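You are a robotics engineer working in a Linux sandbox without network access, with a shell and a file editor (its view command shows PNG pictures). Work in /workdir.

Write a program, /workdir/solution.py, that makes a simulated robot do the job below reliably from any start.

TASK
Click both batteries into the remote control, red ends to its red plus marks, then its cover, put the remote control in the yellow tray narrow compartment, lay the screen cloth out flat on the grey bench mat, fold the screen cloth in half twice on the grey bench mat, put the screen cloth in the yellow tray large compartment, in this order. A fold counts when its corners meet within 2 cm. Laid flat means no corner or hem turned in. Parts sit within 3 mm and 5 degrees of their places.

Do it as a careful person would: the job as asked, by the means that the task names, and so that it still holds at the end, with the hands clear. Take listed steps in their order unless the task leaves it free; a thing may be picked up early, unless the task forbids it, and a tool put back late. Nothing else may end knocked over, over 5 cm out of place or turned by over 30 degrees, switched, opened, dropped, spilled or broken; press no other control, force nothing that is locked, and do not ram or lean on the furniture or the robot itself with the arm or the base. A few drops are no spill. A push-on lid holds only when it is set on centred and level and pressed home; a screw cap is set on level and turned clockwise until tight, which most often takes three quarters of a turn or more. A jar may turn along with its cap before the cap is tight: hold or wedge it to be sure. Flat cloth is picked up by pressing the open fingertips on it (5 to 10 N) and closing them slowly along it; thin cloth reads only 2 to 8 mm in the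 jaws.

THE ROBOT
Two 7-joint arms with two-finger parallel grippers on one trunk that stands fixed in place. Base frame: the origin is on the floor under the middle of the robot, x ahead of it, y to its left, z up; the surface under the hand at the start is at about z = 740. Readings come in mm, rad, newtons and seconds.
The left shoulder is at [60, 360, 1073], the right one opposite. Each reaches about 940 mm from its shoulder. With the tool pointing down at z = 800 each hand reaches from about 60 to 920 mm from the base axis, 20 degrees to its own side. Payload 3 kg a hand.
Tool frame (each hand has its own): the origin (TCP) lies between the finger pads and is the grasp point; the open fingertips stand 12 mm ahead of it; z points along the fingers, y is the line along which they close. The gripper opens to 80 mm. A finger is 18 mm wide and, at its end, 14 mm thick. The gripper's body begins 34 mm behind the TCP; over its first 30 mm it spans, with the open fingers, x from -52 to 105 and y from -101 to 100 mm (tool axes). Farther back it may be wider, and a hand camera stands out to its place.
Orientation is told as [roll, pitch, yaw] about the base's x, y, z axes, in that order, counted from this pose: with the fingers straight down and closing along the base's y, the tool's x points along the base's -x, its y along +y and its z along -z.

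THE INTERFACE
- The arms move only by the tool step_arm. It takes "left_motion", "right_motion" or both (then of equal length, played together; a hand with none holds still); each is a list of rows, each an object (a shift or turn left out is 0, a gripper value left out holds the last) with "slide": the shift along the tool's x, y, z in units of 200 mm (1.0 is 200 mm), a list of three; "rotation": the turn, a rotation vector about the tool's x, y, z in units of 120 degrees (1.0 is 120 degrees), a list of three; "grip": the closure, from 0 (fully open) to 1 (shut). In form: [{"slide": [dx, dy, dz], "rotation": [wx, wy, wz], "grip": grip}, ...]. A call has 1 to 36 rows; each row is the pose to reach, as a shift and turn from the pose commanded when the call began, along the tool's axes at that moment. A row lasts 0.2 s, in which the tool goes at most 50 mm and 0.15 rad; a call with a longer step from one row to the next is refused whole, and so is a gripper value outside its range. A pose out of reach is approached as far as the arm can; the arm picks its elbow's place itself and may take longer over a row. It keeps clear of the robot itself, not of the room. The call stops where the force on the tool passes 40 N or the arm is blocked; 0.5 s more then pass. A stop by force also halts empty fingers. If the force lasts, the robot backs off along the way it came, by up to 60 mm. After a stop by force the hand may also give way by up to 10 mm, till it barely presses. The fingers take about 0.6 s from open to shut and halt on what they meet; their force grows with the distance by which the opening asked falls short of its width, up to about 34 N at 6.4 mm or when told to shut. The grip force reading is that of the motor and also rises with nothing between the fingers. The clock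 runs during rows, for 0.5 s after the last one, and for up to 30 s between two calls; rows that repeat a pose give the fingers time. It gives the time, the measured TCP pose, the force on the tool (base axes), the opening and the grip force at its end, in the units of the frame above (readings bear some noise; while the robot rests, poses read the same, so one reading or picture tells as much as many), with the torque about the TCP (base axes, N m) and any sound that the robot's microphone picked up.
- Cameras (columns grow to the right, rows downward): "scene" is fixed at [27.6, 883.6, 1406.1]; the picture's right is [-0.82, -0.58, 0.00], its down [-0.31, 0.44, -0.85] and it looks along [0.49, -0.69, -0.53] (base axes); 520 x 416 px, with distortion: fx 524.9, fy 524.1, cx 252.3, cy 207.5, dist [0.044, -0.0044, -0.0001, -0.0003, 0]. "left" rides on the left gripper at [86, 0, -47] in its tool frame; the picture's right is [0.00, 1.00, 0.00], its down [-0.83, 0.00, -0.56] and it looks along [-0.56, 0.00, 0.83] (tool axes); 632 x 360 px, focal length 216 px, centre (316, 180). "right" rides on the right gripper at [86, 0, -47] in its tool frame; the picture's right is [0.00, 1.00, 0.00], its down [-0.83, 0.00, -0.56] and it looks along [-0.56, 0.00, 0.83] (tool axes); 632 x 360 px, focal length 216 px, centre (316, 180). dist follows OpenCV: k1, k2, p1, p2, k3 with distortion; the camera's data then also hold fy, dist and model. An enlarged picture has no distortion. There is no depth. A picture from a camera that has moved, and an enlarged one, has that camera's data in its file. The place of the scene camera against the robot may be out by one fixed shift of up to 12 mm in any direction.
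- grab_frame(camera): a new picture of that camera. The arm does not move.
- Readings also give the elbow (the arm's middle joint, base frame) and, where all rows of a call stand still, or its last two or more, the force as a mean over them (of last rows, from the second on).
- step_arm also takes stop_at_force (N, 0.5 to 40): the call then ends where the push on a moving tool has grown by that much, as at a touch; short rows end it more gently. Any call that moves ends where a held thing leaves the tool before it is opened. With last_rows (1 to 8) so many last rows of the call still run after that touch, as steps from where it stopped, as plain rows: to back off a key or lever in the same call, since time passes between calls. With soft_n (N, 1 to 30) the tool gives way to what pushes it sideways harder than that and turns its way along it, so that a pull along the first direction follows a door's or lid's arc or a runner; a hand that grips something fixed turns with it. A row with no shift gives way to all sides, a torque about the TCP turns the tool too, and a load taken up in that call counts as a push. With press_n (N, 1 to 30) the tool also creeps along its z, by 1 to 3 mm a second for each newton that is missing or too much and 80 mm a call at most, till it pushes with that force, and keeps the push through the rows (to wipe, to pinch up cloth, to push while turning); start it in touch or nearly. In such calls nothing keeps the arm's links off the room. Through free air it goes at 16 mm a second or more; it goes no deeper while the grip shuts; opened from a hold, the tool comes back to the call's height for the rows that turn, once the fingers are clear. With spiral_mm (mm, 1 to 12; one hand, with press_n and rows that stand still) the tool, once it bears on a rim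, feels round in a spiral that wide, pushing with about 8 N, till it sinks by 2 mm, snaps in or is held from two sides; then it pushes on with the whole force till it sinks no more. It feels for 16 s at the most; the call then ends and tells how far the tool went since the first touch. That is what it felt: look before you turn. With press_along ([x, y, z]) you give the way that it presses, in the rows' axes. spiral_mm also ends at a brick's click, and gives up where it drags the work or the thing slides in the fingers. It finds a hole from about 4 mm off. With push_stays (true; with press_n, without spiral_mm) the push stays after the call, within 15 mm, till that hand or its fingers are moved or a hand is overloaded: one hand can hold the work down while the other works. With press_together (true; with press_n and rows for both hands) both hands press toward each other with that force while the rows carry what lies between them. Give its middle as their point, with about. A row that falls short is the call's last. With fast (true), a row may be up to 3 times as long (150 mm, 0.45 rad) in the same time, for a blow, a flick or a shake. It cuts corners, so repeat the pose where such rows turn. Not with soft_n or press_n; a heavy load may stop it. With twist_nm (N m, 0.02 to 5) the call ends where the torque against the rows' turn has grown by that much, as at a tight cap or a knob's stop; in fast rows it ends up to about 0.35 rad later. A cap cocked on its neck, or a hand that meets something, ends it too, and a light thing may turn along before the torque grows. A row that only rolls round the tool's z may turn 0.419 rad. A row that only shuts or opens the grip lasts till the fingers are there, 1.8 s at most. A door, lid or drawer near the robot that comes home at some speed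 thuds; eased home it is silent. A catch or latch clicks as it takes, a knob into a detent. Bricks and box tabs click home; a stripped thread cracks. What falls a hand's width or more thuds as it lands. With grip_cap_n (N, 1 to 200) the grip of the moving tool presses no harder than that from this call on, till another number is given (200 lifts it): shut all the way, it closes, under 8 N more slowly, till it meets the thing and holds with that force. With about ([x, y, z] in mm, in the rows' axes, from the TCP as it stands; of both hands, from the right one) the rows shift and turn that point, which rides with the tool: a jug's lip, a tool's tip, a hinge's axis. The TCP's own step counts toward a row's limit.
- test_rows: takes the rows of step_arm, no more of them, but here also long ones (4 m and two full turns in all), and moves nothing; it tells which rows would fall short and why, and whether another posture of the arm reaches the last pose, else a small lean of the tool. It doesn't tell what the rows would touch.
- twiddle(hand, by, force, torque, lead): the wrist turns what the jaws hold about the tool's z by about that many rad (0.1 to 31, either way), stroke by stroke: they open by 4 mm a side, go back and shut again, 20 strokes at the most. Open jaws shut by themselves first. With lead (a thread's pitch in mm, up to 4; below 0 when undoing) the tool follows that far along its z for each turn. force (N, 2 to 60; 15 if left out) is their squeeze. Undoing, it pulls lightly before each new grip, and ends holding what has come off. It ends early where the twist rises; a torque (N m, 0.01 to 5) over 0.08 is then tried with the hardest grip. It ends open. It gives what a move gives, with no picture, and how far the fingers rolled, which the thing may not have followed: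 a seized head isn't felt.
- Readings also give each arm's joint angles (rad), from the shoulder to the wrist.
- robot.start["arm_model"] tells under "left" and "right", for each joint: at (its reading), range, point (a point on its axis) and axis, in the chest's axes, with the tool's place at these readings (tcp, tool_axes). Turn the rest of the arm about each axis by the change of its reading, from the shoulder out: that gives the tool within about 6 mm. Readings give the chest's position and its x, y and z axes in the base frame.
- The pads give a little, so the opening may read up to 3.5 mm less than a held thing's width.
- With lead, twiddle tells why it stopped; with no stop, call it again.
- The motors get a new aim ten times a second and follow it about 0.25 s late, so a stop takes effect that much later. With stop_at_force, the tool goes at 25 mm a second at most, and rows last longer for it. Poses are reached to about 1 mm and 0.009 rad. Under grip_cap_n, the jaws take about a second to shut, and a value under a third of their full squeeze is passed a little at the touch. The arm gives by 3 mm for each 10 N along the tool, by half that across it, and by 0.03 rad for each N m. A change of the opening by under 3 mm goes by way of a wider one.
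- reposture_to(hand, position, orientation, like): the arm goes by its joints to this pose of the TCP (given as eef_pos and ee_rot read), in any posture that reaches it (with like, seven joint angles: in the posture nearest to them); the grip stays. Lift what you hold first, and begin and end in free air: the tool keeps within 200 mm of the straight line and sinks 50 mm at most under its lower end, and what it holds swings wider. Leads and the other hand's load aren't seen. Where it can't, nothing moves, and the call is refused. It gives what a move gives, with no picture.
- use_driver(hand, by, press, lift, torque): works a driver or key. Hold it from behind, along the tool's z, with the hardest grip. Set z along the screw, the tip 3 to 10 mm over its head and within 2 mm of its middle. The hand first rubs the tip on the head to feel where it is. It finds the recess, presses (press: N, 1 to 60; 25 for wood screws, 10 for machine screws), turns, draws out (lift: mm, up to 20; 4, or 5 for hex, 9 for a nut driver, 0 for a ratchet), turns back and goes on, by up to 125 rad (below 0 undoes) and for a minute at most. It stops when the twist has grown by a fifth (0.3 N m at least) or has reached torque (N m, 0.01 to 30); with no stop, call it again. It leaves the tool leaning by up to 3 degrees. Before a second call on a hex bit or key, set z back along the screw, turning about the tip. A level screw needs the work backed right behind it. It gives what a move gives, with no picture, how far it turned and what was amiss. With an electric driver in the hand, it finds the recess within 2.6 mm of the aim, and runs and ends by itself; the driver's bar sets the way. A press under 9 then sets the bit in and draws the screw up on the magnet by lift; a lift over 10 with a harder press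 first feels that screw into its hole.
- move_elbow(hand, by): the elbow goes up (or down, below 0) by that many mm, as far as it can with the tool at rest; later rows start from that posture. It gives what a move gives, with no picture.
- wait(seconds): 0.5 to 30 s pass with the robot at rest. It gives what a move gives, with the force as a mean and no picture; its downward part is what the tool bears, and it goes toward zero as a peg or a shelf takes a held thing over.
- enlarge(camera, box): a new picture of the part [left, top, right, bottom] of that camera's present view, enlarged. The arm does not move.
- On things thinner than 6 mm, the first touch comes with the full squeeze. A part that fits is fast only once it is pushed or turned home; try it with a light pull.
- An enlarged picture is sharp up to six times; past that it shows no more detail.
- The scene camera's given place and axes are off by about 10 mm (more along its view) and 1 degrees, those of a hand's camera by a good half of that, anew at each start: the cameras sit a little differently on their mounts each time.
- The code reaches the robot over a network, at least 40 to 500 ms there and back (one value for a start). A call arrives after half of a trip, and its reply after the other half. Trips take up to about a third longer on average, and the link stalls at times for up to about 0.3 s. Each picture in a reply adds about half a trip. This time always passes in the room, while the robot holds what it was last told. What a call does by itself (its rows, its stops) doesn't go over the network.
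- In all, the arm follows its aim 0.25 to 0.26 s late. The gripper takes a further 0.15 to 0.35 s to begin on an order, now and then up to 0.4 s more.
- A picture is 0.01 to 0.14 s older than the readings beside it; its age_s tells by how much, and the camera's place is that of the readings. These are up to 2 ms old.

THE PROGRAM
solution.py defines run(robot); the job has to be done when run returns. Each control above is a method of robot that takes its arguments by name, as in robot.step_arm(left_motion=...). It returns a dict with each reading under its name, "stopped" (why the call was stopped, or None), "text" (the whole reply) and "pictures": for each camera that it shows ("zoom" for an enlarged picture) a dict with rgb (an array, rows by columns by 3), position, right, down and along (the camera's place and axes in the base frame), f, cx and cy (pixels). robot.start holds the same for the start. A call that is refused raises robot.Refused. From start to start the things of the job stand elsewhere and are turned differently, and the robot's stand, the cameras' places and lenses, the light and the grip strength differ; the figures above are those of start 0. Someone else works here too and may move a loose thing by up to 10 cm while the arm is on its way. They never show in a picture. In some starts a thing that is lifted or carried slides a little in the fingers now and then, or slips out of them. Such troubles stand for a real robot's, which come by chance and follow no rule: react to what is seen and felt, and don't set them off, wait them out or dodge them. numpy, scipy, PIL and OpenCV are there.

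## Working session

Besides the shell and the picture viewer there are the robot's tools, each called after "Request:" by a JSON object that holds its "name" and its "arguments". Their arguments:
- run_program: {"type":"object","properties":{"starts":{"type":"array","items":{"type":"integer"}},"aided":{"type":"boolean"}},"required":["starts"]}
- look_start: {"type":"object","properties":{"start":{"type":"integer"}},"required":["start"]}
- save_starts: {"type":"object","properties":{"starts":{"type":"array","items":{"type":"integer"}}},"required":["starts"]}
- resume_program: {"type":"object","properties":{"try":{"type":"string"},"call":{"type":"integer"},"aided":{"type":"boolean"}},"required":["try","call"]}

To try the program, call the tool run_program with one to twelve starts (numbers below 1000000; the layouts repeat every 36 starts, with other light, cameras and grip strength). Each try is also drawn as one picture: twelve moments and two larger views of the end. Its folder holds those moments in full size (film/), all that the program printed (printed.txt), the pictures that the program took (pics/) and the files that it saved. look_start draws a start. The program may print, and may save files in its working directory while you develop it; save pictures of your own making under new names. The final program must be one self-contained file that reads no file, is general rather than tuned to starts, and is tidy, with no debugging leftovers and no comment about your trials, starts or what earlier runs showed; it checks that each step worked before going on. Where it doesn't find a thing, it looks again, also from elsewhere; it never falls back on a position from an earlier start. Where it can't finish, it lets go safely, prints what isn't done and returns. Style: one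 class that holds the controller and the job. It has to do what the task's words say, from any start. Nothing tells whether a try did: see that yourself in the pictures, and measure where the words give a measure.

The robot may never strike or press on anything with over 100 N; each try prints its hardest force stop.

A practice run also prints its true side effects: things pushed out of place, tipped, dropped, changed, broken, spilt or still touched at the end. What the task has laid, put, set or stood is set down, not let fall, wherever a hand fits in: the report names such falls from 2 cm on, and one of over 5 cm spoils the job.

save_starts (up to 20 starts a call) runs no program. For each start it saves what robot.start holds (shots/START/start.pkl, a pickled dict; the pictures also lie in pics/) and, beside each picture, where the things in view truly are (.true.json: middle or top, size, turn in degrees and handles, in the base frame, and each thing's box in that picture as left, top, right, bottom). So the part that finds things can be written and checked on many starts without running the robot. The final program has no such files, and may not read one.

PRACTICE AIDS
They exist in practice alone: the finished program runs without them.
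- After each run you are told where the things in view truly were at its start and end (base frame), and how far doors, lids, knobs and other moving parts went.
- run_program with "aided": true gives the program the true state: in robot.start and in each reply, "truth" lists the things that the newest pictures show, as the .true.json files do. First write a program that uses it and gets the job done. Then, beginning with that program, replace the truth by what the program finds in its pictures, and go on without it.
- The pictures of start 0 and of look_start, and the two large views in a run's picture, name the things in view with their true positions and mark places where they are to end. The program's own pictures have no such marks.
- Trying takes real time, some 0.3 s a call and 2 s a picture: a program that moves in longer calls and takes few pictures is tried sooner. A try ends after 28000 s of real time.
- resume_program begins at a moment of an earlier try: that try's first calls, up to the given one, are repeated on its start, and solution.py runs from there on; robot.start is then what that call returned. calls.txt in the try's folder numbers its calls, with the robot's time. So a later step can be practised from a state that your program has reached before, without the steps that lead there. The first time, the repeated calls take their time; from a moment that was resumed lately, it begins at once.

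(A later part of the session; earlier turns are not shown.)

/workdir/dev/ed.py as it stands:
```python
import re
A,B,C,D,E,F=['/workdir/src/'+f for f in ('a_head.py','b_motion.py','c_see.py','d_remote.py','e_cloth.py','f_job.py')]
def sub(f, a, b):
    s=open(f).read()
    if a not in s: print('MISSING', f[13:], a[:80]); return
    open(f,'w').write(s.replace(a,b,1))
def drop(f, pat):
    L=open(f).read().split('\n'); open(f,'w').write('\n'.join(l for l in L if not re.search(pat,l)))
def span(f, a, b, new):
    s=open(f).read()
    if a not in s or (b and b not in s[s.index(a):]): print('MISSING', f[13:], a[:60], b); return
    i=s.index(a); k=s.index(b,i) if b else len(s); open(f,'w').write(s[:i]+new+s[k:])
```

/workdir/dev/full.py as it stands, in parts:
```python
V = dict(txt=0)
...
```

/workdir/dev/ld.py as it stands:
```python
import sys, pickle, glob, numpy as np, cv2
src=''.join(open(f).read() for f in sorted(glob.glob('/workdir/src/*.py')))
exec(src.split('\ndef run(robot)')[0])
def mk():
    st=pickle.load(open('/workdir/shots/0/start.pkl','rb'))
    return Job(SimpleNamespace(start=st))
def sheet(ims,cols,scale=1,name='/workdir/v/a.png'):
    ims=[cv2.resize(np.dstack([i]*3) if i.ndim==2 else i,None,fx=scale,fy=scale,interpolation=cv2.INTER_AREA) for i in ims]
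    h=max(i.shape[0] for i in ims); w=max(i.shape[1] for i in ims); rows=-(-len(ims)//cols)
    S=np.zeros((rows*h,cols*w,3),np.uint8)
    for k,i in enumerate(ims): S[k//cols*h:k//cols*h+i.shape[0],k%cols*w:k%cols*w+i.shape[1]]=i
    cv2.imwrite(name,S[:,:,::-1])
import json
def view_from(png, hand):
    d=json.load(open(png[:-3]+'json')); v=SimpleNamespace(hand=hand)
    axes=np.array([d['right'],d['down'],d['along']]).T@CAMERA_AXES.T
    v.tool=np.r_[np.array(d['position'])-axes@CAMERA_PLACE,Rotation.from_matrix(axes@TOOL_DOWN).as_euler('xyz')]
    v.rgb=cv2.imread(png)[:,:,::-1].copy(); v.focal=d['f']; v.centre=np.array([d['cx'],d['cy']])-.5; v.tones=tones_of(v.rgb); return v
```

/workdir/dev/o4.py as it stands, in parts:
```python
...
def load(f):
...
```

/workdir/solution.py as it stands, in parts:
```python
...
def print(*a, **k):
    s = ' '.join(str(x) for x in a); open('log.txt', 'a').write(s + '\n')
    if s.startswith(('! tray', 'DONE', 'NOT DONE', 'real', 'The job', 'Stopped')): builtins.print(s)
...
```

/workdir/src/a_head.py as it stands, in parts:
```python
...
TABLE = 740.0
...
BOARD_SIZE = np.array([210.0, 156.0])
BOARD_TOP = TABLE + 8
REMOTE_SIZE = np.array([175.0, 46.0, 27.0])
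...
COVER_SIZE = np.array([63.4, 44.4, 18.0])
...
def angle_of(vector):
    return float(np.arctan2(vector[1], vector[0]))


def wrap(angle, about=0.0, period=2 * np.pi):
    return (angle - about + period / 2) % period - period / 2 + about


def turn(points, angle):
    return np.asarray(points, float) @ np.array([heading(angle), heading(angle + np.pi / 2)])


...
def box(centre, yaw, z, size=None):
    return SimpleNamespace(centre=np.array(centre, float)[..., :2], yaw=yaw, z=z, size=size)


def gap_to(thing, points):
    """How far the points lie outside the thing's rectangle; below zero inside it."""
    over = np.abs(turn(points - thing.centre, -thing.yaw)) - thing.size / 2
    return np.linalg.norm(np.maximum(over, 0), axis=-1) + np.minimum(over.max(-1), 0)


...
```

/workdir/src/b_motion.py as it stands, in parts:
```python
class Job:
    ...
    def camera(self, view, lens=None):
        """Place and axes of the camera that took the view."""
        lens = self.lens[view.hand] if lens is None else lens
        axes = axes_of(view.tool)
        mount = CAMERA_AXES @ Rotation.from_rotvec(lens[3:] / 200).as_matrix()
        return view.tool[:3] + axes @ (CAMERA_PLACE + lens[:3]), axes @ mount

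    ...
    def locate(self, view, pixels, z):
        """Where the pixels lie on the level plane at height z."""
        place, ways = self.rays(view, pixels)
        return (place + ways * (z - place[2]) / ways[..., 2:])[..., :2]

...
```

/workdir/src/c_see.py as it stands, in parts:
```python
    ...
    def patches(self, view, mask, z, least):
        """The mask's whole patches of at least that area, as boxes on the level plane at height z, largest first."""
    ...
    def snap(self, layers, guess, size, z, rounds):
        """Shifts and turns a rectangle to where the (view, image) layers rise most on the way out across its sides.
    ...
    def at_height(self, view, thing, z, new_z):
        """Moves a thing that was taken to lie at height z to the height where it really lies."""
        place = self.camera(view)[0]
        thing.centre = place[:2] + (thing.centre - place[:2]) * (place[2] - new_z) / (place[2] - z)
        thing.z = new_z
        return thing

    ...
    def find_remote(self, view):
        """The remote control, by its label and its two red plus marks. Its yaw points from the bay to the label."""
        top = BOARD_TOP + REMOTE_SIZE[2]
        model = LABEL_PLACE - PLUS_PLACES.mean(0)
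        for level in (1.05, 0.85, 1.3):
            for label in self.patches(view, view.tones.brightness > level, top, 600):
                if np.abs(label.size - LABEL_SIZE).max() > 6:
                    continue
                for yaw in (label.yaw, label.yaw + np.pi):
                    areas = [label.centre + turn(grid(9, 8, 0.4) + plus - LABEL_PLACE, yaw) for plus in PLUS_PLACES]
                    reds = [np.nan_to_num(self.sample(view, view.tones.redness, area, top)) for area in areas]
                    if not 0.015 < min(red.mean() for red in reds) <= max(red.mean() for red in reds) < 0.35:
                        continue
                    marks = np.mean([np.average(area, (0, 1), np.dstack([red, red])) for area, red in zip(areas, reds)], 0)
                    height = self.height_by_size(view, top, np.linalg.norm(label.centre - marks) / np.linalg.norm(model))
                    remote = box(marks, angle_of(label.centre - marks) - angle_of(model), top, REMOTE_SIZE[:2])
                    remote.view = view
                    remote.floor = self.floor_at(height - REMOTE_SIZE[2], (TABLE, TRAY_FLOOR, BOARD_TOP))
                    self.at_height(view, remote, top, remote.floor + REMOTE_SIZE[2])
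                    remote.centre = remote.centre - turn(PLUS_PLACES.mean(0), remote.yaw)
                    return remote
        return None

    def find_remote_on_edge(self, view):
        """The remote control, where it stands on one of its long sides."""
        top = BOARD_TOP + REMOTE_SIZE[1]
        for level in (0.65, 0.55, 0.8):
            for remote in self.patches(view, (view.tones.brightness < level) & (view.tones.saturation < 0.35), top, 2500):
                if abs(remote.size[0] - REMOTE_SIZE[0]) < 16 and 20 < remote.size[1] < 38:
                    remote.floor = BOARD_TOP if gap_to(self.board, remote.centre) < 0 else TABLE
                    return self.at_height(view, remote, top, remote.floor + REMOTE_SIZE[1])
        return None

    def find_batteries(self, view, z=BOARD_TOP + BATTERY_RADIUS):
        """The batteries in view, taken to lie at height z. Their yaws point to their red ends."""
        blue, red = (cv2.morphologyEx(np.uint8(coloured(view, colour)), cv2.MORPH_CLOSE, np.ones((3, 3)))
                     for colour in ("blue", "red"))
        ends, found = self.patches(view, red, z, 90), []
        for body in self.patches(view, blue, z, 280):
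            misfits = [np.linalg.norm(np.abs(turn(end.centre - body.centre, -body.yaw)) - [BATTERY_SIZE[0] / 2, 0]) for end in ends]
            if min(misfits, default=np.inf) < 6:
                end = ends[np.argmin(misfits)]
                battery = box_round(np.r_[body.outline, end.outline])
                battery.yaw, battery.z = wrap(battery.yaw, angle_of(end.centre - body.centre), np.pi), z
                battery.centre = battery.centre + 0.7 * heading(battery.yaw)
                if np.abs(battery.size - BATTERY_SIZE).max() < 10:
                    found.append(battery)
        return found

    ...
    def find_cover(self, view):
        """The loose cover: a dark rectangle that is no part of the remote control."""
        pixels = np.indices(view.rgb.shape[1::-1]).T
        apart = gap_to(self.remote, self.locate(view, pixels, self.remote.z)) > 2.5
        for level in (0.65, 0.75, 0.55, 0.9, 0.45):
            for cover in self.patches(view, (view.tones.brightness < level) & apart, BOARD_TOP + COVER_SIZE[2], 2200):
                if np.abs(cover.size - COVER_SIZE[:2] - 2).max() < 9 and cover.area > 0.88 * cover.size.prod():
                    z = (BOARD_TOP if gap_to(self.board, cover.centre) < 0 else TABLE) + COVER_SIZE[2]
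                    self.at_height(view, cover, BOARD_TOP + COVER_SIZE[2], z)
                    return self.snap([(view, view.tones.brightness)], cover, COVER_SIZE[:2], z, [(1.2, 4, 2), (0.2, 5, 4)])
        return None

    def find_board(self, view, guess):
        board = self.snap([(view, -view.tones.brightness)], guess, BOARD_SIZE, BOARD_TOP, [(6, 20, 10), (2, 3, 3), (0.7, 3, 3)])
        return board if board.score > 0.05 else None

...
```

```bash
cd /workdir && cat > /tmp/t.py <<'E'
exec(open('/workdir/dev/ld.py').read())
import re
def stats(K):
    K=np.array(K,float); d=K[2:,:2].mean(0)-K[:2,:2].mean(0)
    g=max(np.linalg.norm(a-b) for a in K for b in K)
    return '[r%+3.0f l%+3.0f b(%+3.0f%+3.0f) g%2.0f]'%(d[0],d[1],*(K[1,:2]-K[0,:2]),g)
for run in sys.argv[1:]:
  for f in sorted(glob.glob(f'/workdir/runs/{run}_start*/log.txt')):
    s=''
    try: V=pickle.load(open(f[:-7]+'views.pkl','rb'))
    except Exception: continue
    if 'q' in V:
        c,K,_=V['q']
        if K is not None:
            lead=wrap(c.yaw+np.pi/4, angle_of(K.mean(0)-c.centre), np.pi/2)
            out,aside=turn(c.outline-c.centre,-lead).T; dep=out.max()-out
            s+=' ex%3.0f '%max(np.ptp(aside[dep<d])-2*d for d in (10,18,26))
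    first=True
    for l in open(f):
        m=re.findall(r'\((-?\d+) (-?\d+)(?: (-?\d+))?\)',l)
        if len(m)!=4: continue
        K=[[float(x or 0) for x in t] for t in m]
        if l.startswith('! q'):
            if first: s+='Q'+stats(K)
            first=False
        elif l.startswith('! tray'): s+=' T'+stats(K)
        elif 'smooth' in l: s+=' '+l.split()[1][0]+stats(K)
        elif 'peek' in l: s+=' '+l.split()[2][0]+stats(K)
    print(f.split('runs/')[1].split('/')[0][9:],s)
E
python3 /tmp/t.py 067 068 069 071; head -qn1 runs/06[789]*/log.txt | cut -c1-100 | sort | uniq -c
```

```text
4344  ex 10 Q[r -8 l+18 b( -5+10) g32] q[r -8 l+18 b( -5+10) g32] f[r-10 l +5 b(-16+13) g29] p[r -5 l +4 b(-11+12) g18] f[r -3 l -2 b( -7 +8) g25] p[r -4 l +8 b( -4+15) g19] T[r -4 l +8 b( -3+16) g19]
4381  ex 12 Q[r +6 l+18 b(-14 -8) g30] q[r +6 l+18 b(-14 -8) g30] f[r+14 l+14 b( -1+12) g27] p[r+11 l+30 b( -7 +5) g40] f[r+14 l +8 b( -6 +2) g21] p[r+12 l+13 b(-10 +7) g23] T[r+10 l+14 b(-11 +6) g23]
4419  ex  6 Q[r-12 l+19 b( -6+11) g31] q[r-12 l+19 b( -6+11) g31] f[r -8 l +2 b(-10-14) g18] p[r -8 l +2 b( -8-14) g16] f[r -6 l +8 b(-10 -7) g15] p[r -6 l+10 b( -8 -7) g17] T[r -5 l+10 b( -9 -6) g17]
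4459  ex 13 Q[r -1 l+11 b( -9+13) g20] q[r -1 l+11 b( -9+13) g20] f[r +2 l -1 b( -4 +3) g21] p[r +1 l +0 b( -5 +6) g 9] f[r +3 l -1 b( -5+13) g19] p[r +2 l -0 b(-10+10) g14] T[r +2 l -1 b(-10 +9) g13]
4499  ex 24 Q[r -2 l-32 b( -8+12) g40] q[r -2 l-32 b( -8+12) g40] f[r -8 l -6 b(-12 -2) g16] p[r -7 l-24 b( -9 +2) g28] f[r -4 l -8 b(-11 +8) g16] p[r -3 l-12 b( -9+18) g24] T[r -2 l-12 b( -9+18) g23]
4506  ex 13 Q[r +0 l +9 b( -8+13) g17] q[r +0 l +9 b( -8+13) g18] f[r -1 l +3 b( -7 -7) g18] p[r +3 l -2 b( -7-12) g14] f[r +6 l +2 b( -7 -4) g13] p[r +8 l -0 b( -6 -7) g16] T[r +8 l -0 b( -6 -7) g16]
4539  ex  8 Q[r +6 l+14 b(-12-16) g28] q[r +6 l+14 b(-12-16) g28] f[r +7 l +9 b(-19+15) g24] p[r+10 l+14 b(-16+20) g28] f[r+12 l +8 b(-17+16) g66] p[r+17 l +4 b(-15+16) g27] T[r+16 l +7 b(-18+13) g27]
4578  ex  4 Q[r +8 l +4 b( -4 +9) g14] q[r +8 l +4 b( -4 +9) g15] f[r+10 l+17 b( +0+11) g26] p[r +8 l+16 b( -3+12) g27] f[r+12 l+11 b( -1 +9) g63] p[r+12 l+12 b( -2+14) g30] T[r+12 l+12 b( -1+14) g31]
4619  ex  3 Q[r+10 l+10 b(-14-17) g28] q[r+10 l+10 b(-14-17) g28] f[r+11 l +3 b(-15 -9) g24] p[r+12 l +9 b(-20-17) g29] f[r+15 l+20 b(-15-12) g55] p[r+18 l+19 b(-18-15) g38] T[r+18 l+19 b(-18-15) g38]
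4660  ex 15 Q[r +1 l+12 b( -7+14) g21] q[r +1 l+12 b( -7+14) g21] f[r +2 l +3 b( -4 -1) g19] p[r +1 l +4 b( -5 +1) g11] f[r +3 l +1 b( -5 -3) g27] p[r +4 l -3 b( -4 -7) g10] T[r +5 l -3 b( -3 -7) g 9]
4697  ex  9 Q[r -8 l+14 b( -7+14) g26] q[r -8 l+14 b( -7+14) g26] f[r -7 l -4 b( -7 +3) g23] p[r +1 l -9 b( +3-15) g22] f[r -4 l -5 b( -4 -5) g27] p[r -3 l -1 b( -5+13) g14] T[r -3 l -1 b( -5+13) g14]
4735  ex  9 Q[r-14 l+21 b( -6+11) g37] q[r-14 l+21 b( -6+11) g38] f[r -6 l +2 b( +0 +0) g11] p[r -7 l +4 b( -1 -1) g12] f[r -2 l -1 b( +0 -5) g13] p[r -1 l +1 b( +1 -7) g 7] T[r -1 l +1 b( +1 -7) g 7]
4783  ex  1 Q[r-12 l+18 b( -8 -3) g23] q[r-12 l+18 b( -8 -3) g23] f[r -8 l +2 b(-10 +8) g20] p[r -8 l +2 b( -8 +7) g17] f[r -6 l +2 b(-12 +1) g20] p[r -6 l +5 b(-11 +9) g17] T[r -6 l +5 b(-11 +9) g16]
4823  ex 15 Q[r -5 l+16 b( -9+14) g28] q[r -5 l+16 b( -9+14) g28] f[r +2 l +1 b(-12 +7) g18] p[r +1 l +0 b( -9 +8) g12] f[r +4 l +1 b(-12 +9) g21] p[r+12 l -2 b(-18 +6) g22] T[r+12 l -2 b(-18 +6) g22]
4830  ex 19 Q[r +5 l+22 b(-13 -3) g28] q[r +5 l+22 b(-13 -3) g28] f[r+10 l +3 b(-12 -7) g19] p[r+10 l +6 b(-11 -5) g19] f[r+15 l -1 b(-13 -1) g22] p[r+18 l +6 b(-12-14) g31] T[r+18 l +5 b(-13-13) g31]
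4863  ex  7 Q[r-13 l+21 b(-11+11) g37] q[r-13 l+21 b(-11+11) g37] f[r-10 l+15 b( -8+13) g29] p[r-10 l+12 b( -6+14) g25] f[r -5 l +8 b( -7+12) g20] p[r -7 l +6 b( -7+10) g18] T[r -7 l +6 b( -7+10) g16]
4902  ex 13 Q[r-10 l+18 b( -7+16) g30] q[r-10 l+18 b( -7+16) g31] f[r -6 l -3 b( -6 +1) g14] p[r -9 l -1 b( -7 +7) g14] f[r-10 l +8 b( -8 +6) g37] p[r-16 l -6 b( -5 +6) g27] T[r-15 l -7 b( -5 +5) g27]
4943  ex  9 Q[r-11 l+19 b( -7+11) g31] q[r-11 l+19 b( -7+11) g31] f[r -5 l +6 b(-11 -8) g18] p[r -9 l +6 b( -7 -5) g14] f[r -7 l +1 b( -7 -9) g20] p[r -8 l -1 b( -4 -3) g13] T[r -7 l +0 b( -5 -2) g11]
4984  ex 15 Q[r +0 l+12 b( -6+12) g19] q[r +0 l+12 b( -6+12) g20] f[r -3 l+11 b( -9 +9) g21] p[r -1 l +8 b( -7 +8) g15] f[r -4 l +1 b(-10 +5) g17] p[r -2 l -3 b(-10 +7) g22] T[r -2 l -3 b(-10 +7) g21]
5021  ex 20 Q[r -6 l -9 b( +4-25) g28] q[r -6 l -9 b( +4-25) g29] f[r -2 l -9 b( +8 -7) g21] p[r -3 l -8 b( +7-10) g18] f[r +2 l -4 b( +0 -5) g15] p[r +2 l -2 b( +3 -2) g10] T[r +2 l -2 b( +4 -2) g 6]
5059  ex 23 Q[r +0 l +3 b( -8+15) g22] q[r +0 l +3 b( -8+15) g22] f[r +4 l -1 b(-11 +3) g18] p[r +4 l -1 b( -7 +3) g10] f[r +2 l +3 b( -8 +9) g12] p[r +2 l +2 b( -6 +7) g 9] T[r +2 l +2 b( -6 +7) g 9]
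5100  ex 15 Q[r -5 l+16 b( -7+12) g26] q[r -5 l+16 b( -7+12) g26] f[r +0 l -2 b(-13 +9) g16] p[r -2 l -0 b(-10 +9) g14] f[r -2 l +7 b(-10+15) g18] p[r -2 l +6 b( -9+14) g17] T[r -2 l +6 b( -8+14) g16]
5137  ex 11 Q[r -4 l+13 b( -9+13) g23] q[r -4 l+13 b( -9+13) g23] f[r -2 l +2 b( -7 -4) g20] p[r -2 l +2 b( -6 -4) g13] f[r +0 l +9 b( -4 +9) g36] p[r +4 l +7 b( +0+17) g19] T[r +2 l +8 b( -3+16) g17]
5175  ex 12 Q[r-16 l+28 b( -5 +8) g37] q[r-16 l+28 b( -5 +8) g38] f[r-15 l+12 b( -1 +0) g21] p[r-12 l+19 b( +2 +7) g27] f[r-10 l+12 b( -2 +2) g18] p[r -7 l+21 b( +1+17) g33] T[r -6 l+21 b( +2+17) g33]
5187  ex 23 Q[r -6 l+26 b( -8 +8) g35] f[r -2 l +4 b( -4 -2) g16] s[r -3 l +8 b( -5 +6) g15] f[r -2 l+12 b( -2 -5) g57] s[r-62 l-12 b( -4-14) g137] s[r-48 l-14 b( -2-16) g112] f[r-52 l -4 b( -7-10) g114] s[r-48 l -1 b( -4-17) g114] f[r-36 l-33 b( +6-15) g108] s[r-40 l-25 b( +6 -9) g100] f[r-44 l-19 b( +6-15) g103] s[r-45 l-13 b( -1-15) g111]
5226  ex  6 Q[r-15 l+23 b( -5 +9) g40] f[r-14 l +4 b(-10 +2) g22] s[r-15 l +6 b( -7 +2) g23] f[r -8 l -1 b( -2-17) g21] s[r -8 l -0 b( -4 -2) g17] f[r -4 l -0 b( -6 +2) g24] s[r -4 l -2 b( -8+12) g15] f[r -1 l +3 b( -7 +9) g17] s[r -3 l +1 b( -7 +9) g13] s[r -2 l -2 b( -8+14) g16] f[r -2 l -2 b( -8+14) g16] s[r -2 l -6 b( -9+12) g15]
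5267  ex  6 Q[r -6 l +7 b( -8+11) g21] f[r -3 l -0 b(-13 -6) g21] s[r -4 l -2 b(-10 +0) g17] f[r -3 l +0 b(-15 -2) g21] s[r-10 l -6 b(-14 +4) g21] s[r-10 l-10 b(-14 +3) g22] f[r -8 l -6 b( -8 +8) g19] s[r-10 l -6 b( -8+10) g15] f[r -5 l -4 b( -7 +4) g17] s[r -8 l -6 b( -8 -4) g17] s[r -6 l -2 b(-10 -1) g14] f[r -6 l -2 b(-10 -1) g14] s[r -6 l -2 b(-12 +0) g15]
5308  ex 13 Q[r -2 l+11 b( -8+13) g21] f[r +1 l +6 b( -7 -6) g18] s[r +1 l +3 b( -7 -7) g12] f[r +4 l +2 b( -7 -4) g23] s[r +4 l+13 b( -6+13) g24] s[r +6 l+14 b( -5+14) g22] f[r +6 l +4 b( -5 -1) g16] s[r+10 l +5 b( -4 -1) g17] f[r+13 l -2 b( -7 -6) g24] s[r+12 l -7 b( -2 -7) g17] f[r+13 l -5 b( -1 -7) g17] s[r+13 l -4 b( -1 -6) g17]
5345  ex  8 Q[r+12 l -1 b( -2 +3) g16] f[r +8 l -0 b( +0 +2) g15] s[r +8 l +0 b( +0 +2) g12] f[r+12 l +9 b( -4 +7) g25] s[r+15 l +8 b( -1 +3) g21] f[r+16 l +8 b( -2 +3) g21] s[r+17 l +9 b( +1 +7) g22] f[r+20 l+10 b( +2 +6) g25] s[r+16 l+14 b( +0 +8) g25] s[r+14 l+14 b( -2 +2) g23] f[r+16 l -1 b( -4 +1) g19] s[r+18 l -4 b( -3 -4) g20]
5383  ex 14 Q[r -2 l+13 b( -9+13) g22] f[r +0 l +2 b( -6 +2) g18] s[r +1 l +2 b( -5 +2) g10] f[r -2 l +0 b( -5 +4) g24] s[r -4 l -1 b( -5 +5) g16] s[r -5 l -1 b( -5+13) g15] f[r -2 l -2 b( -4 +2) g22] s[r -2 l +2 b( -3 +6) g14] f[r +0 l -3 b( -6 +3) g16] s[r -2 l +1 b( -8 +9) g18] s[r -2 l +0 b( -8+10) g13] f[r -1 l +1 b( -7+11) g13] s[r -1 l +0 b( -7+10) g12]
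5424  ex 12 Q[r-14 l+40 b(+14+29) g56] f[r-14 l+22 b( +6 +7) g29] s[r-13 l+30 b(+11+14) g39] f[r-22 l+12 b( -4 +2) g28] s[r-24 l+15 b( -7 -9) g32] s[r-22 l+22 b( -8 -7) g33] f[r-19 l+25 b( -9 -7) g33] s[r-20 l+24 b( -8 -6) g32] f[r-16 l+16 b(-10-10) g30] s[r-12 l+15 b(-11-15) g30] f[r -1 l +2 b(-11-20) g35] s[r -4 l +4 b(-10-22) g33]
5461  ex  5 Q[r +3 l -1 b( -1 -3) g 5] f[r +2 l +6 b( -2 -6) g14] s[r +3 l +0 b( -1 -4) g11] f[r +2 l -5 b( -2 +1) g18] s[r +4 l -4 b( -2 +6) g15] f[r +5 l-18 b( +1 -8) g25] s[r +6 l-16 b( +0 -7) g23] f[r +6 l-11 b( +0 -5) g16] s[r +0 l -9 b( -2 +5) g12] s[r +1 l -9 b( -1 +5) g14] f[r +2 l -8 b( -2 +2) g10] s[r +3 l-10 b( -1 +2) g12]
5499  ex  9 Q[r -7 l+14 b( -7+13) g24] f[r -5 l +2 b( -9 +4) g15] s[r -6 l +2 b( -8+11) g15] f[r -3 l +7 b( -9+11) g19] s[r -7 l +6 b( -9+12) g19] s[r -8 l +2 b(-10+10) g17] f[r -8 l +4 b(-10+12) g19] s[r -7 l +4 b( -9+10) g17] f[r -8 l +2 b(-12+10) g17] s[r -8 l -1 b(-10 +9) g16] s[r -6 l +0 b(-10+10) g15] f[r -6 l +1 b( -8+11) g14] s[r -6 l +1 b( -8+11) g14]
5539  ex  9 Q[r +4 l +2 b( +2 -7) g14] f[r +9 l -4 b( +1 +4) g18] s[r +8 l -6 b( +1 +3) g16] f[r+12 l -1 b( -5 +7) g22] s[r +6 l +4 b( +2 -2) g15] s[r +6 l +4 b( +3 -3) g13] f[r+16 l +0 b( -6 +5) g25] s[r+22 l -1 b( -6 -1) g29] f[r+22 l -4 b( -5 +6) g34] s[r+26 l -7 b(-12 +5) g39] f[r+28 l -7 b( -8 +9) g41] s[r+28 l-13 b( -9 +7) g44]
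5579  ex 10 Q[r +8 l +1 b( +4 -7) g16] f[r+15 l -6 b( -1 -4) g25] s[r+12 l -4 b( +4 -9) g19] f[r+15 l +0 b( -5 -6) g21] s[r+14 l +4 b( -2 -6) g17] f[r+19 l +2 b( -3 -2) g23] s[r+18 l +6 b( +0 -2) g20] f[r+16 l +6 b( -2 +0) g21] s[r+17 l +6 b( -3 -4) g23] s[r+16 l +5 b( -4 -3) g21] f[r+19 l +2 b( -5 -2) g23] s[r+22 l +1 b( -4 -5) g26]
5586  ex  9 Q[r -6 l+14 b( -9+14) g25] f[r -4 l -3 b( -8 +3) g18] s[r -4 l +0 b( -6 +9) g13] f[r -2 l -2 b( -9 +6) g20] s[r -4 l +5 b( -4+13) g15] s[r -3 l +8 b( -5+14) g19] f[r +1 l +2 b( -3 +4) g16] s[r +0 l +8 b( -4+10) g14] f[r +0 l +6 b( -4+10) g13] s[r +2 l +5 b( -4 +1) g14] s[r +0 l +0 b( -6 -6) g18] f[r -0 l-10 b(-13 -6) g24] s[r -3 l-16 b(-13 -4) g34]
5814  ex  9 Q[r-12 l+19 b( -3+11) g28] m[r -5 l -3 b( +7-17) g20] t[r -1 l +2 b( +1-10) g10]
5868  ex 13 Q[r -1 l+12 b( -9+11) g19] m[r -1 l +1 b( -7 -3) g11] t[r +0 l +1 b( -6 -9) g16]
5918  ex  3 Q[r +8 l +0 b( -9+12) g15] m[r+15 l-14 b( -3 +6) g24] t[r+16 l -5 b( -3+13) g24]
5941  ex 16 Q[r +1 l+10 b( -1 +0) g25] m[r +6 l +5 b( -7+17) g18] t[r +9 l +2 b(-11+20) g23]
5981  ex  3 Q[r +7 l -4 b( +5 -9) g13] m[r+14 l -2 b( +4-10) g18] t[r+17 l -4 b( +3 -1) g21]
6020  ex 12 Q[r -1 l -4 b( +1-16) g16] m[r -2 l -3 b( +0 -5) g12] t[r -0 l -2 b( +0 -6) g12]
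6060  ex  7 Q[r +8 l +4 b( -8+14) g16] m[r+11 l -4 b( -7 +2) g20] t[r+19 l +4 b( -1 +7) g22]
6110  ex 12 Q[r +5 l +6 b( -7+16) g17] m[r +5 l -2 b( -7+20) g21] t[r+12 l +2 b( -4+14) g20]
6149  ex 15 Q[r -1 l+14 b( -9+10) g20] m[r +1 l +4 b( -1 +9) g11] t[r +3 l +6 b( -5+14) g15]
6189  ex  8 Q[r+10 l -2 b( +1+10) g14] m[r +6 l -3 b( +6+15) g23] m[r+10 l -8 b( +7 +8) g22] t[r+15 l +3 b( +9+11) g25]
      4 V {'txt': 0, 'all': [[(42, 16, 60)], [(95, 26, 78), (42, 12, 50)]]}
      4 V {'txt': 0, 'all': [[(70, 20, 78), (12, 6, 36)], [(42, 16, 60)]]}
      4 V {'txt': 0, 'all': [[(95, 26, 78), (42, 12, 50)], [(70, 20, 78), (12, 6, 36)]]}
      2 V {'txt': 0, 'spine': 8, 'first': 1, 'pat': (-10, 6, 36)}
      2 V {'txt': 0, 'spine': 8, 'first': 1, 'pat': (-18, 10, 42)}
      2 V {'txt': 0, 'spine': 8, 'first': 11, 'pat': (-10, 6, 36)}
      2 V {'txt': 0, 'spine': 8, 'first': 11, 'pat': (-18, 10, 42)}
      2 V {'txt': 0, 'spine': 8, 'first': 6, 'pat': (-10, 6, 36)}
      2 V {'txt': 0, 'spine': 8, 'first': 6, 'pat': (-18, 10, 42)}
      1 V {'txt': 0, 'spine': 8.5, 'hem': 3.5, 'lift': 0, 'pat': (-10, 6, 36), 'wiggle': 1}
      1 V {'txt': 0, 'spine': 8.5, 'hem': 3.5, 'lift': 0, 'pat': (-25, 20, 56), 'wiggle': 1}
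      1 V {'txt': 0, 'spine': 8.5, 'hem': 3.5, 'lift': 0, 'pat': (0, 0, 0), 'wiggle': 0}
      1 V {'txt': 0, 'spine': 8.5, 'hem': 3.5, 'lift': 0, 'pat': (12, 0, 0), 'wiggle': 0}
      1 V {'txt': 0, 'spine': 8.5, 'hem': 3.5, 'lift': 45, 'pat': (-10, 6, 36), 'wiggle': 0}
      1 V {'txt': 0, 'spine': 8.5, 'hem': 3.5, 'lift': 45, 'pat': (-25, 20, 56), 'wiggle': 0}
      1 V {'txt': 0, 'spine': 8.5, 'hem': 3.5, 'lift': 45, 'pat': (0, 0, 0), 'wiggle': 1}
      1 V {'txt': 0, 'spine': 8.5, 'hem': 3.5, 'lift': 45, 'pat': (12, 0, 0), 'wiggle': 1}
      1 V {'txt': 0, 'spine': 8.5, 'hem': 3.5, 'lift': 90, 'pat': (-10, 6, 36), 'wiggle': 1}
      1 V {'txt': 0, 'spine': 8.5, 'hem': 3.5, 'lift': 90, 'pat': (-25, 20, 56), 'wiggle': 1}
      1 V {'txt': 0, 'spine': 8.5, 'hem': 3.5, 'lift': 90, 'pat': (0, 0, 0), 'wiggle': 0}
      1 V {'txt': 0, 'spine': 8.5, 'hem': 3.5, 'lift': 90, 'pat': (12, 0, 0), 'wiggle': 0}
```

```bash
cd /workdir && cat > /tmp/s.py <<'E'
exec(open('/workdir/dev/ld.py').read())
ims=[]
for n in (6110,6189,5868,5981,6020,5918):
    fs=sorted(glob.glob(f'/workdir/runs/071_start{n}/pics/*_zoom.png'), key=lambda f:int(f.split('/')[-1].split('_')[0]))
    js=[(f,json.load(open(f[:-3]+'json'))) for f in fs]
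    k=max(i for i,(f,d) in enumerate(js) if d['position'][1]>800)
    ims+= [cv2.resize(cv2.imread(js[k][0])[:,:,::-1],(375,300)), cv2.resize(cv2.imread(js[k+2][0])[:,100:532,::-1],(360,300))]
sheet(ims,4,1)
ims=[]
for n,k in ((5780,0),(5854,0)):
    fs=sorted(glob.glob(f'/workdir/runs/071_start{n}/pics/*_zoom.png'), key=lambda f:int(f.split('/')[-1].split('_')[0]))
    print([f.split('/')[-1][:3] for f in fs[-9:]])
    ims+=[cv2.imread(f)[:,:,::-1] for f in fs[-7:-5]]
sheet(ims,2,1,'/workdir/v/b.png')
E
python3 /tmp/s.py
```

```text
Traceback (most recent call last):
  File "/tmp/s.py", line 6, in <module>
    k=max(i for i,(f,d) in enumerate(js) if d['position'][1]>800)
ValueError: max() iterable argument is empty
```

View /workdir/v/a.png

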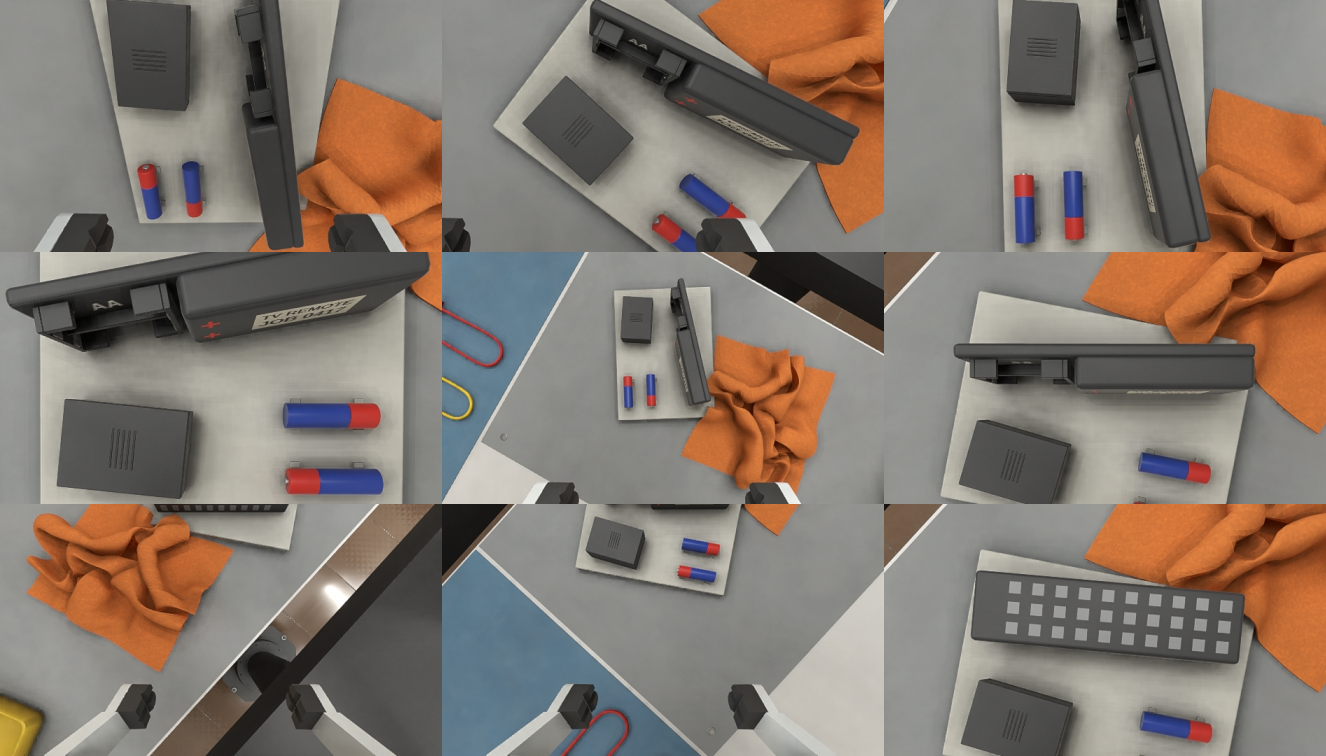

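View /workdir/v/b.png

```text
The path /workdir/v/b.png does not exist. Please provide a valid path.
```

```bash
cd /workdir && cat > /tmp/s.py <<'E'
exec(open('/workdir/dev/ld.py').read())
ims=[]
for n in (6110,6189,5868,5981,6020,5918):
    fs=sorted(glob.glob(f'/workdir/runs/071_start{n}/pics/*_zoom.png'), key=lambda f:int(f.split('/')[-1].split('_')[0]))
    js=[(f,json.load(open(f[:-3]+'json'))) for f in fs]
    k=max(i for i,(f,d) in enumerate(js) if d['position'][2]>1300)
    ims+= [cv2.resize(cv2.imread(js[k][0])[:,:,::-1],(360,288)), cv2.resize(cv2.imread(js[k+2][0])[:,100:532,::-1],(360,300))]
sheet(ims,4,1)
ims=[]
for n,k in ((5780,0),(5854,0)):
    fs=sorted(glob.glob(f'/workdir/runs/071_start{n}/pics/*_zoom.png'), key=lambda f:int(f.split('/')[-1].split('_')[0]))
    print([f.split('/')[-1][:3] for f in fs[-9:]])
    ims+=[cv2.imread(f)[:,:,::-1] for f in fs[-7:-5]]
sheet(ims,2,1,'/workdir/v/b.png')
E
python3 /tmp/s.py
```

```text
['134', '136', '138', '141', '143', '145', '147', '150', '153']
['147', '149', '152', '156', '158', '162', '165', '170', '173']
```

View /workdir/v/a.png

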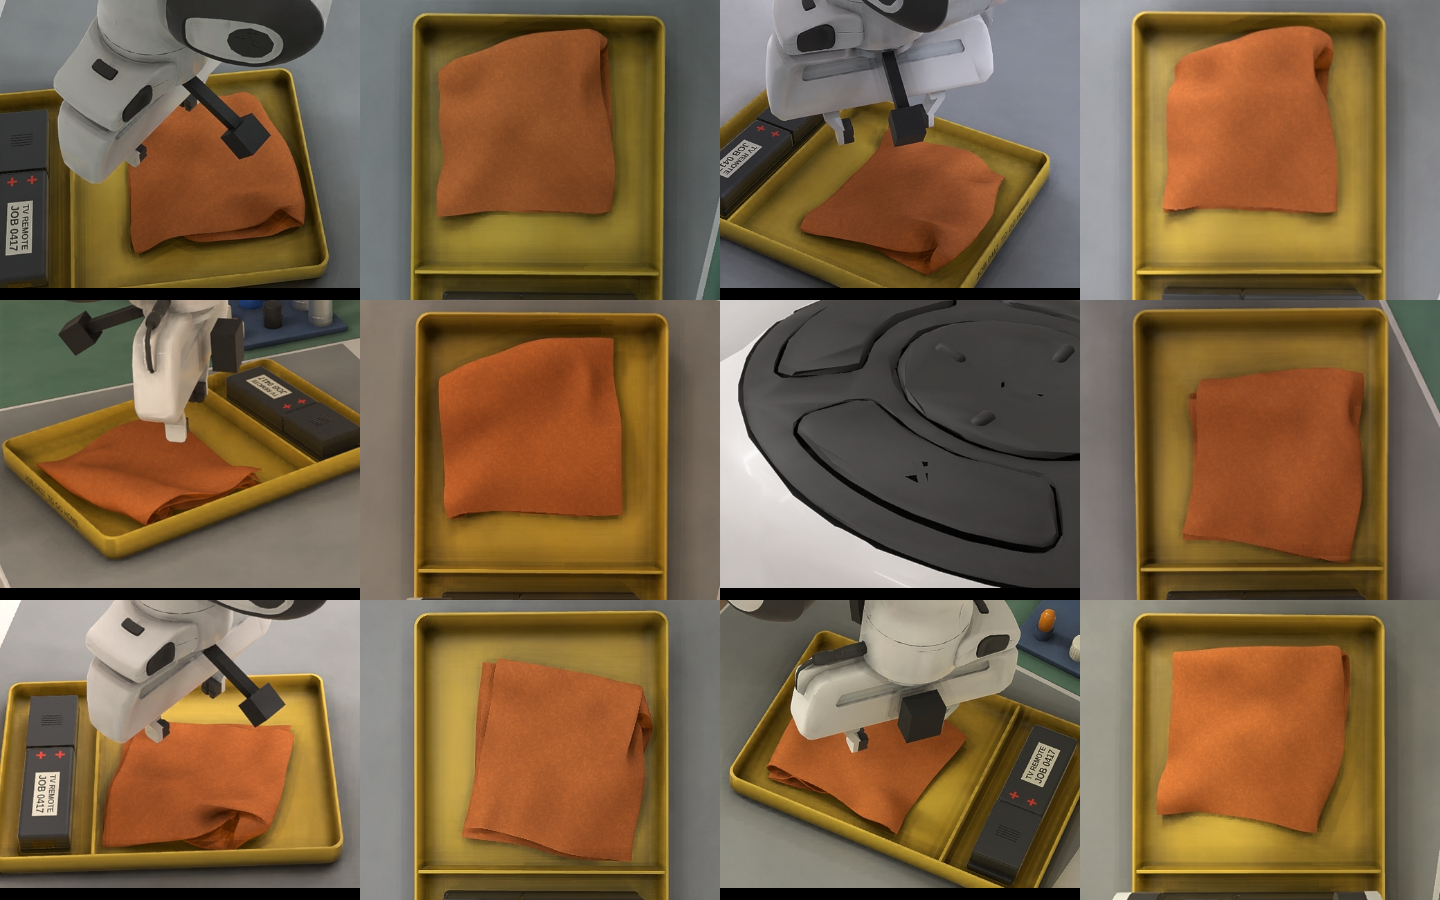

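View /workdir/v/b.png

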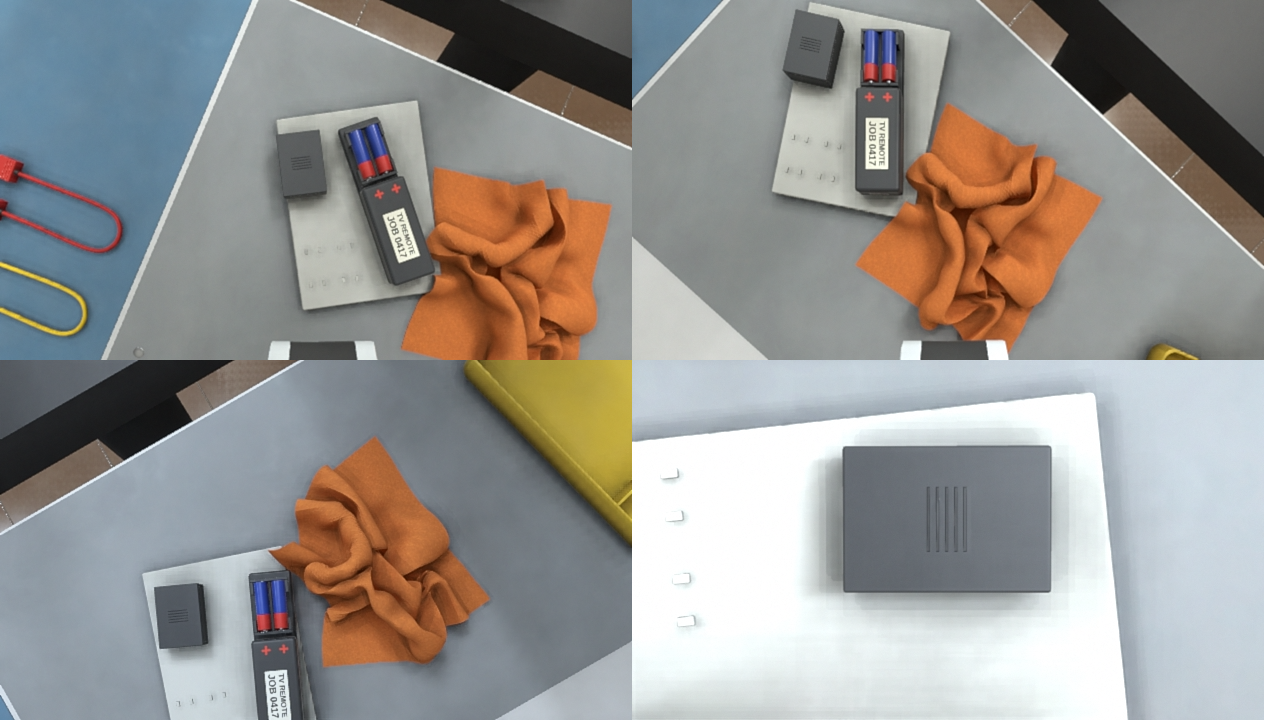

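```bash
cd /workdir && cat > /tmp/s.py <<'E'
exec(open('/workdir/dev/ld.py').read())
j=mk()
for n,rem,brd in ((5780,([419,-126],42),([431,-146],32)),(5854,([521,47],-25),([497,2],-19))):
    fs=sorted(glob.glob(f'/workdir/runs/071_start{n}/pics/*_zoom.png'), key=lambda f:int(f.split('/')[-1].split('_')[0]))
    j.remote=box(rem[0],np.radians(rem[1]),775,REMOTE_SIZE[:2]); j.board=box(brd[0],np.radians(brd[1]),748,BOARD_SIZE)
    ims=[]
    for f in fs[-10:]:
        v=view_from(f,'right'); ims.append(v.rgb)
        pixels = np.indices(v.rgb.shape[1::-1]).T
        apart = gap_to(j.remote, j.locate(v, pixels, j.remote.z)) > 2.5
        s=''
        for level in np.arange(0.4,1.4,0.1):
            P=[p for p in j.patches(v,(v.tones.brightness<level)&apart,766,2200) if p.size[0]<90 and np.linalg.norm(p.centre-j.remote.centre)<140]
            if P: s+=' %.1f:%s/%.2f'%(level,P[0].size.round(),P[0].area/P[0].size.prod())
        r=j.find_cover(v)
        print(f[-12:],round(j.camera(v)[0][2]), r and r.centre.round(), s)
    sheet(ims,4,0.55,f'/workdir/v/{"a" if n==5780 else "b"}.png')
E
python3 /tmp/s.py
```

```text
132_zoom.png 938 None 
134_zoom.png 938 None 
136_zoom.png 929 None 
138_zoom.png 1084 None 
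141_zoom.png 1084 None  0.8:[77. 55.]/0.96
143_zoom.png 1085 None 
145_zoom.png 1084 [ 409. -230.]  0.8:[71. 52.]/0.98 0.9:[87. 52.]/0.83
147_zoom.png 931 None 
150_zoom.png 1085 None 
153_zoom.png 1087 None 
142_zoom.png 940 None 
147_zoom.png 930 None  0.9:[64. 45.]/0.85 1.0:[67. 45.]/0.99 1.1:[69. 45.]/0.99 1.2:[70. 46.]/0.99 1.3:[71. 47.]/0.99
149_zoom.png 1086 None  1.0:[65. 47.]/0.97 1.1:[68. 49.]/0.98 1.2:[70. 50.]/0.97 1.3:[71. 52.]/0.97
152_zoom.png 1087 [447. -12.]  0.8:[63. 50.]/1.00 0.9:[64. 51.]/1.00 1.0:[67. 53.]/0.97 1.1:[69. 54.]/0.97 1.2:[72. 56.]/0.96 1.3:[75. 60.]/0.94
156_zoom.png 931 None  1.0:[64. 45.]/0.86 1.1:[66. 45.]/1.00 1.2:[68. 46.]/0.99 1.3:[69. 47.]/0.99
158_zoom.png 1086 None  1.1:[70. 48.]/0.99 1.2:[72. 48.]/0.98 1.3:[73. 49.]/0.98
162_zoom.png 1087 [444. -19.]  0.7:[64. 44.]/1.00 0.8:[65. 44.]/1.00 0.9:[68. 45.]/0.98 1.0:[70. 46.]/0.99 1.1:[72. 50.]/0.96 1.2:[79. 55.]/0.93 1.3:[86. 63.]/0.88
165_zoom.png 930 None  1.0:[64. 45.]/0.91 1.1:[66. 45.]/1.00 1.2:[68. 45.]/0.99 1.3:[69. 46.]/0.98
170_zoom.png 1086 None  1.2:[74. 46.]/0.72 1.3:[77. 48.]/0.98
173_zoom.png 1086 None 
```

View /workdir/v/a.png

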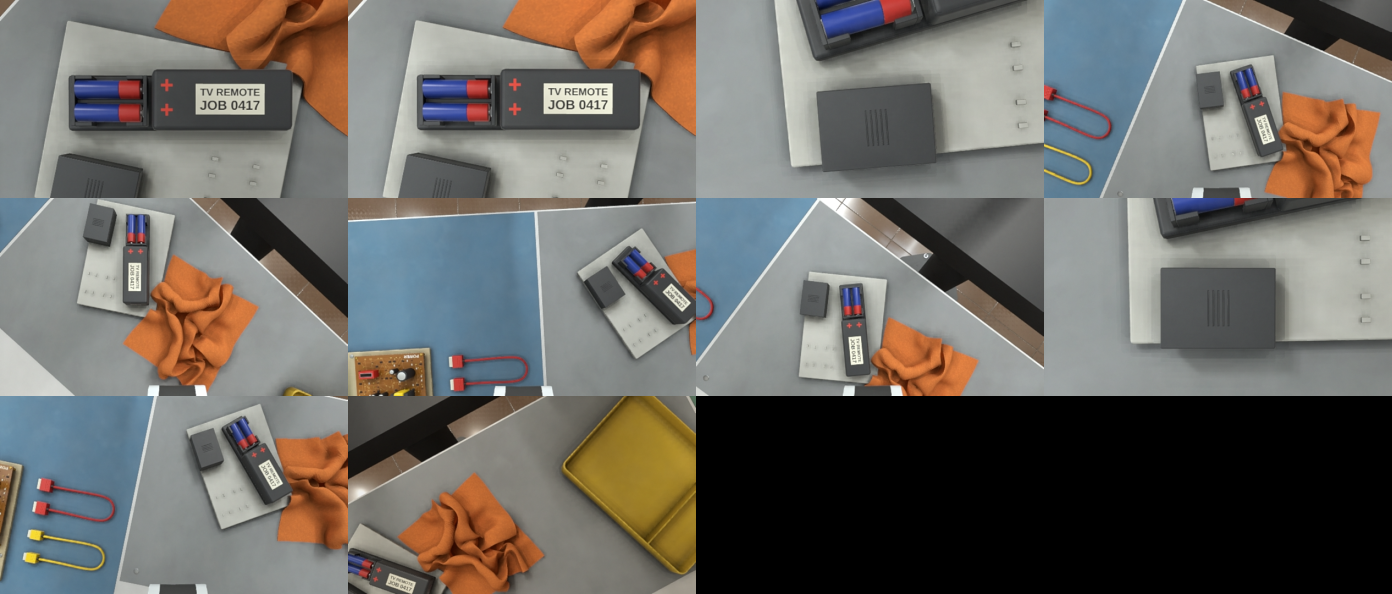

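```bash
cd /workdir && cat > /tmp/e.py <<'E'
exec(open('/workdir/dev/ed.py').read())
span(C, '''    def find_remote_on_edge(self, view):''', '''    def find_batteries(''', '''    def find_dark(self, view, mask, z, size, slack):
        """The dark rectangle within the mask that comes nearest to that size, whatever the picture's exposure."""
        def misfit(patch):
            return np.abs((patch.size - size) / slack).max() + 4 * (1 - patch.area / patch.size.prod())

        brightness = cv2.medianBlur(view.tones.brightness, 3)
        found = [patch for level in np.geomspace(0.35, 1.45, 40)
                 for patch in self.patches(view, mask & (brightness < level), z, 0.6 * size.prod())]
        return min((patch for patch in found if misfit(patch) < 1.3), key=misfit, default=None)

    def find_remote_on_edge(self, view):
        """The remote control, where it stands on one of its long sides."""
        top = BOARD_TOP + REMOTE_SIZE[1]
        remote = self.find_dark(view, view.tones.saturation < 0.35, top, REMOTE_SIZE[[0, 2]], np.array([16, 10]))
        if remote is None:
            return None
        remote.floor = BOARD_TOP if gap_to(self.board, remote.centre) < 0 else TABLE
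        return self.at_height(view, remote, top, remote.floor + REMOTE_SIZE[1])

''')
span(C, '''        for level in (0.65, 0.75, 0.55, 0.9, 0.45):''', '''    def find_board(''', '''        cover = self.find_dark(view, apart, BOARD_TOP + COVER_SIZE[2], COVER_SIZE[:2] + 2, 9)
        if cover is None:
            return None
        z = (BOARD_TOP if gap_to(self.board, cover.centre) < 0 else TABLE) + COVER_SIZE[2]
        self.at_height(view, cover, BOARD_TOP + COVER_SIZE[2], z)
        return self.snap([(view, view.tones.brightness)], cover, COVER_SIZE[:2], z, [(1.2, 4, 2), (0.2, 5, 4)])

''')
sub(C, 'for level in (1.05, 0.85, 1.3):', 'for level in (1.05, 0.85, 1.3, 1.6, 0.7):')
E
python3 /tmp/e.py
cat > /tmp/s.py <<'E'
exec(open('/workdir/dev/ld.py').read())
import time
j=mk()
for n,rem,brd in ((5780,([419,-126],42),([431,-146],32)),(5854,([521,47],-25),([497,2],-19))):
    fs=sorted(glob.glob(f'/workdir/runs/071_start{n}/pics/*_zoom.png'), key=lambda f:int(f.split('/')[-1].split('_')[0]))
    j.remote=box(rem[0],np.radians(rem[1]),775,REMOTE_SIZE[:2]); j.board=box(brd[0],np.radians(brd[1]),748,BOARD_SIZE)
    for f in fs[-10:]:
        v=view_from(f,'right'); t=time.time()
        r=j.find_cover(v); t=time.time()-t; e=j.find_remote_on_edge(v)
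        print(f[-12:],round(j.camera(v)[0][2]), r and (r.centre.round(1),round(np.degrees(r.yaw),1),round(r.score,2)), '%.2f'%t, e and (e.centre.round(), e.size.round()))
# on-edge finder over all pictures of the run: false alarms?
for d in sorted(glob.glob('/workdir/runs/071_start*'))+['/workdir/runs/070_start20']:
    fs=sorted(glob.glob(d+'/pics/*_zoom.png'), key=lambda f:int(f.split('/')[-1].split('_')[0]))
    s=''
    for f in fs[:1]+fs[7:20:2]:
        v=view_from(f,'right'); e=j.find_remote_on_edge(v)
        if e: s+=' %s %s %s %s'%(f[-12:-9],e.centre.round(),e.size.round(),bool(j.find_remote(v)))
    print(d[-9:],s)
E
python3 /tmp/s.py
```

```text
132_zoom.png 938 None 0.09 None
134_zoom.png 938 None 0.09 None
136_zoom.png 929 None 0.07 None
138_zoom.png 1084 None 0.11 None
141_zoom.png 1084 None 0.11 None
143_zoom.png 1085 None 0.11 None
145_zoom.png 1084 (array([ 409. , -229.6]), np.float64(30.1), np.float32(0.11)) 0.14 None
147_zoom.png 931 None 0.07 None
150_zoom.png 1085 None 0.12 None
153_zoom.png 1087 None 0.10 None
142_zoom.png 940 None 0.09 None
147_zoom.png 930 (array([438.1, -13.2]), np.float64(155.5), np.float32(0.13)) 0.15 None
149_zoom.png 1086 (array([436.7, -12.9]), np.float64(155.9), np.float32(0.09)) 0.12 None
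152_zoom.png 1087 (array([446.7, -11.8]), np.float64(155.3), np.float32(0.14)) 0.19 None
156_zoom.png 931 (array([436.9, -15. ]), np.float64(155.2), np.float32(0.14)) 0.08 None
158_zoom.png 1086 (array([440.8, -21.2]), np.float64(155.3), np.float32(0.13)) 0.13 None
162_zoom.png 1087 (array([444., -19.]), np.float64(155.5), np.float32(0.16)) 0.13 None
165_zoom.png 930 (array([436.8, -14.9]), np.float64(155.0), np.float32(0.14)) 0.11 None
170_zoom.png 1086 (array([442.7, -16.1]), np.float64(154.7), np.float32(0.1)) 0.13 None
173_zoom.png 1086 None 0.11 None
start5780  040 [ 401. -128.] [177.  21.] False
start5814 
start5854 
start5868 
start5918 
start5941 
start5981 
start6020 
start6060 
start6110 
start6149 
start6189 
0_start20  041 [ 412. -125.] [174.  25.] False
```

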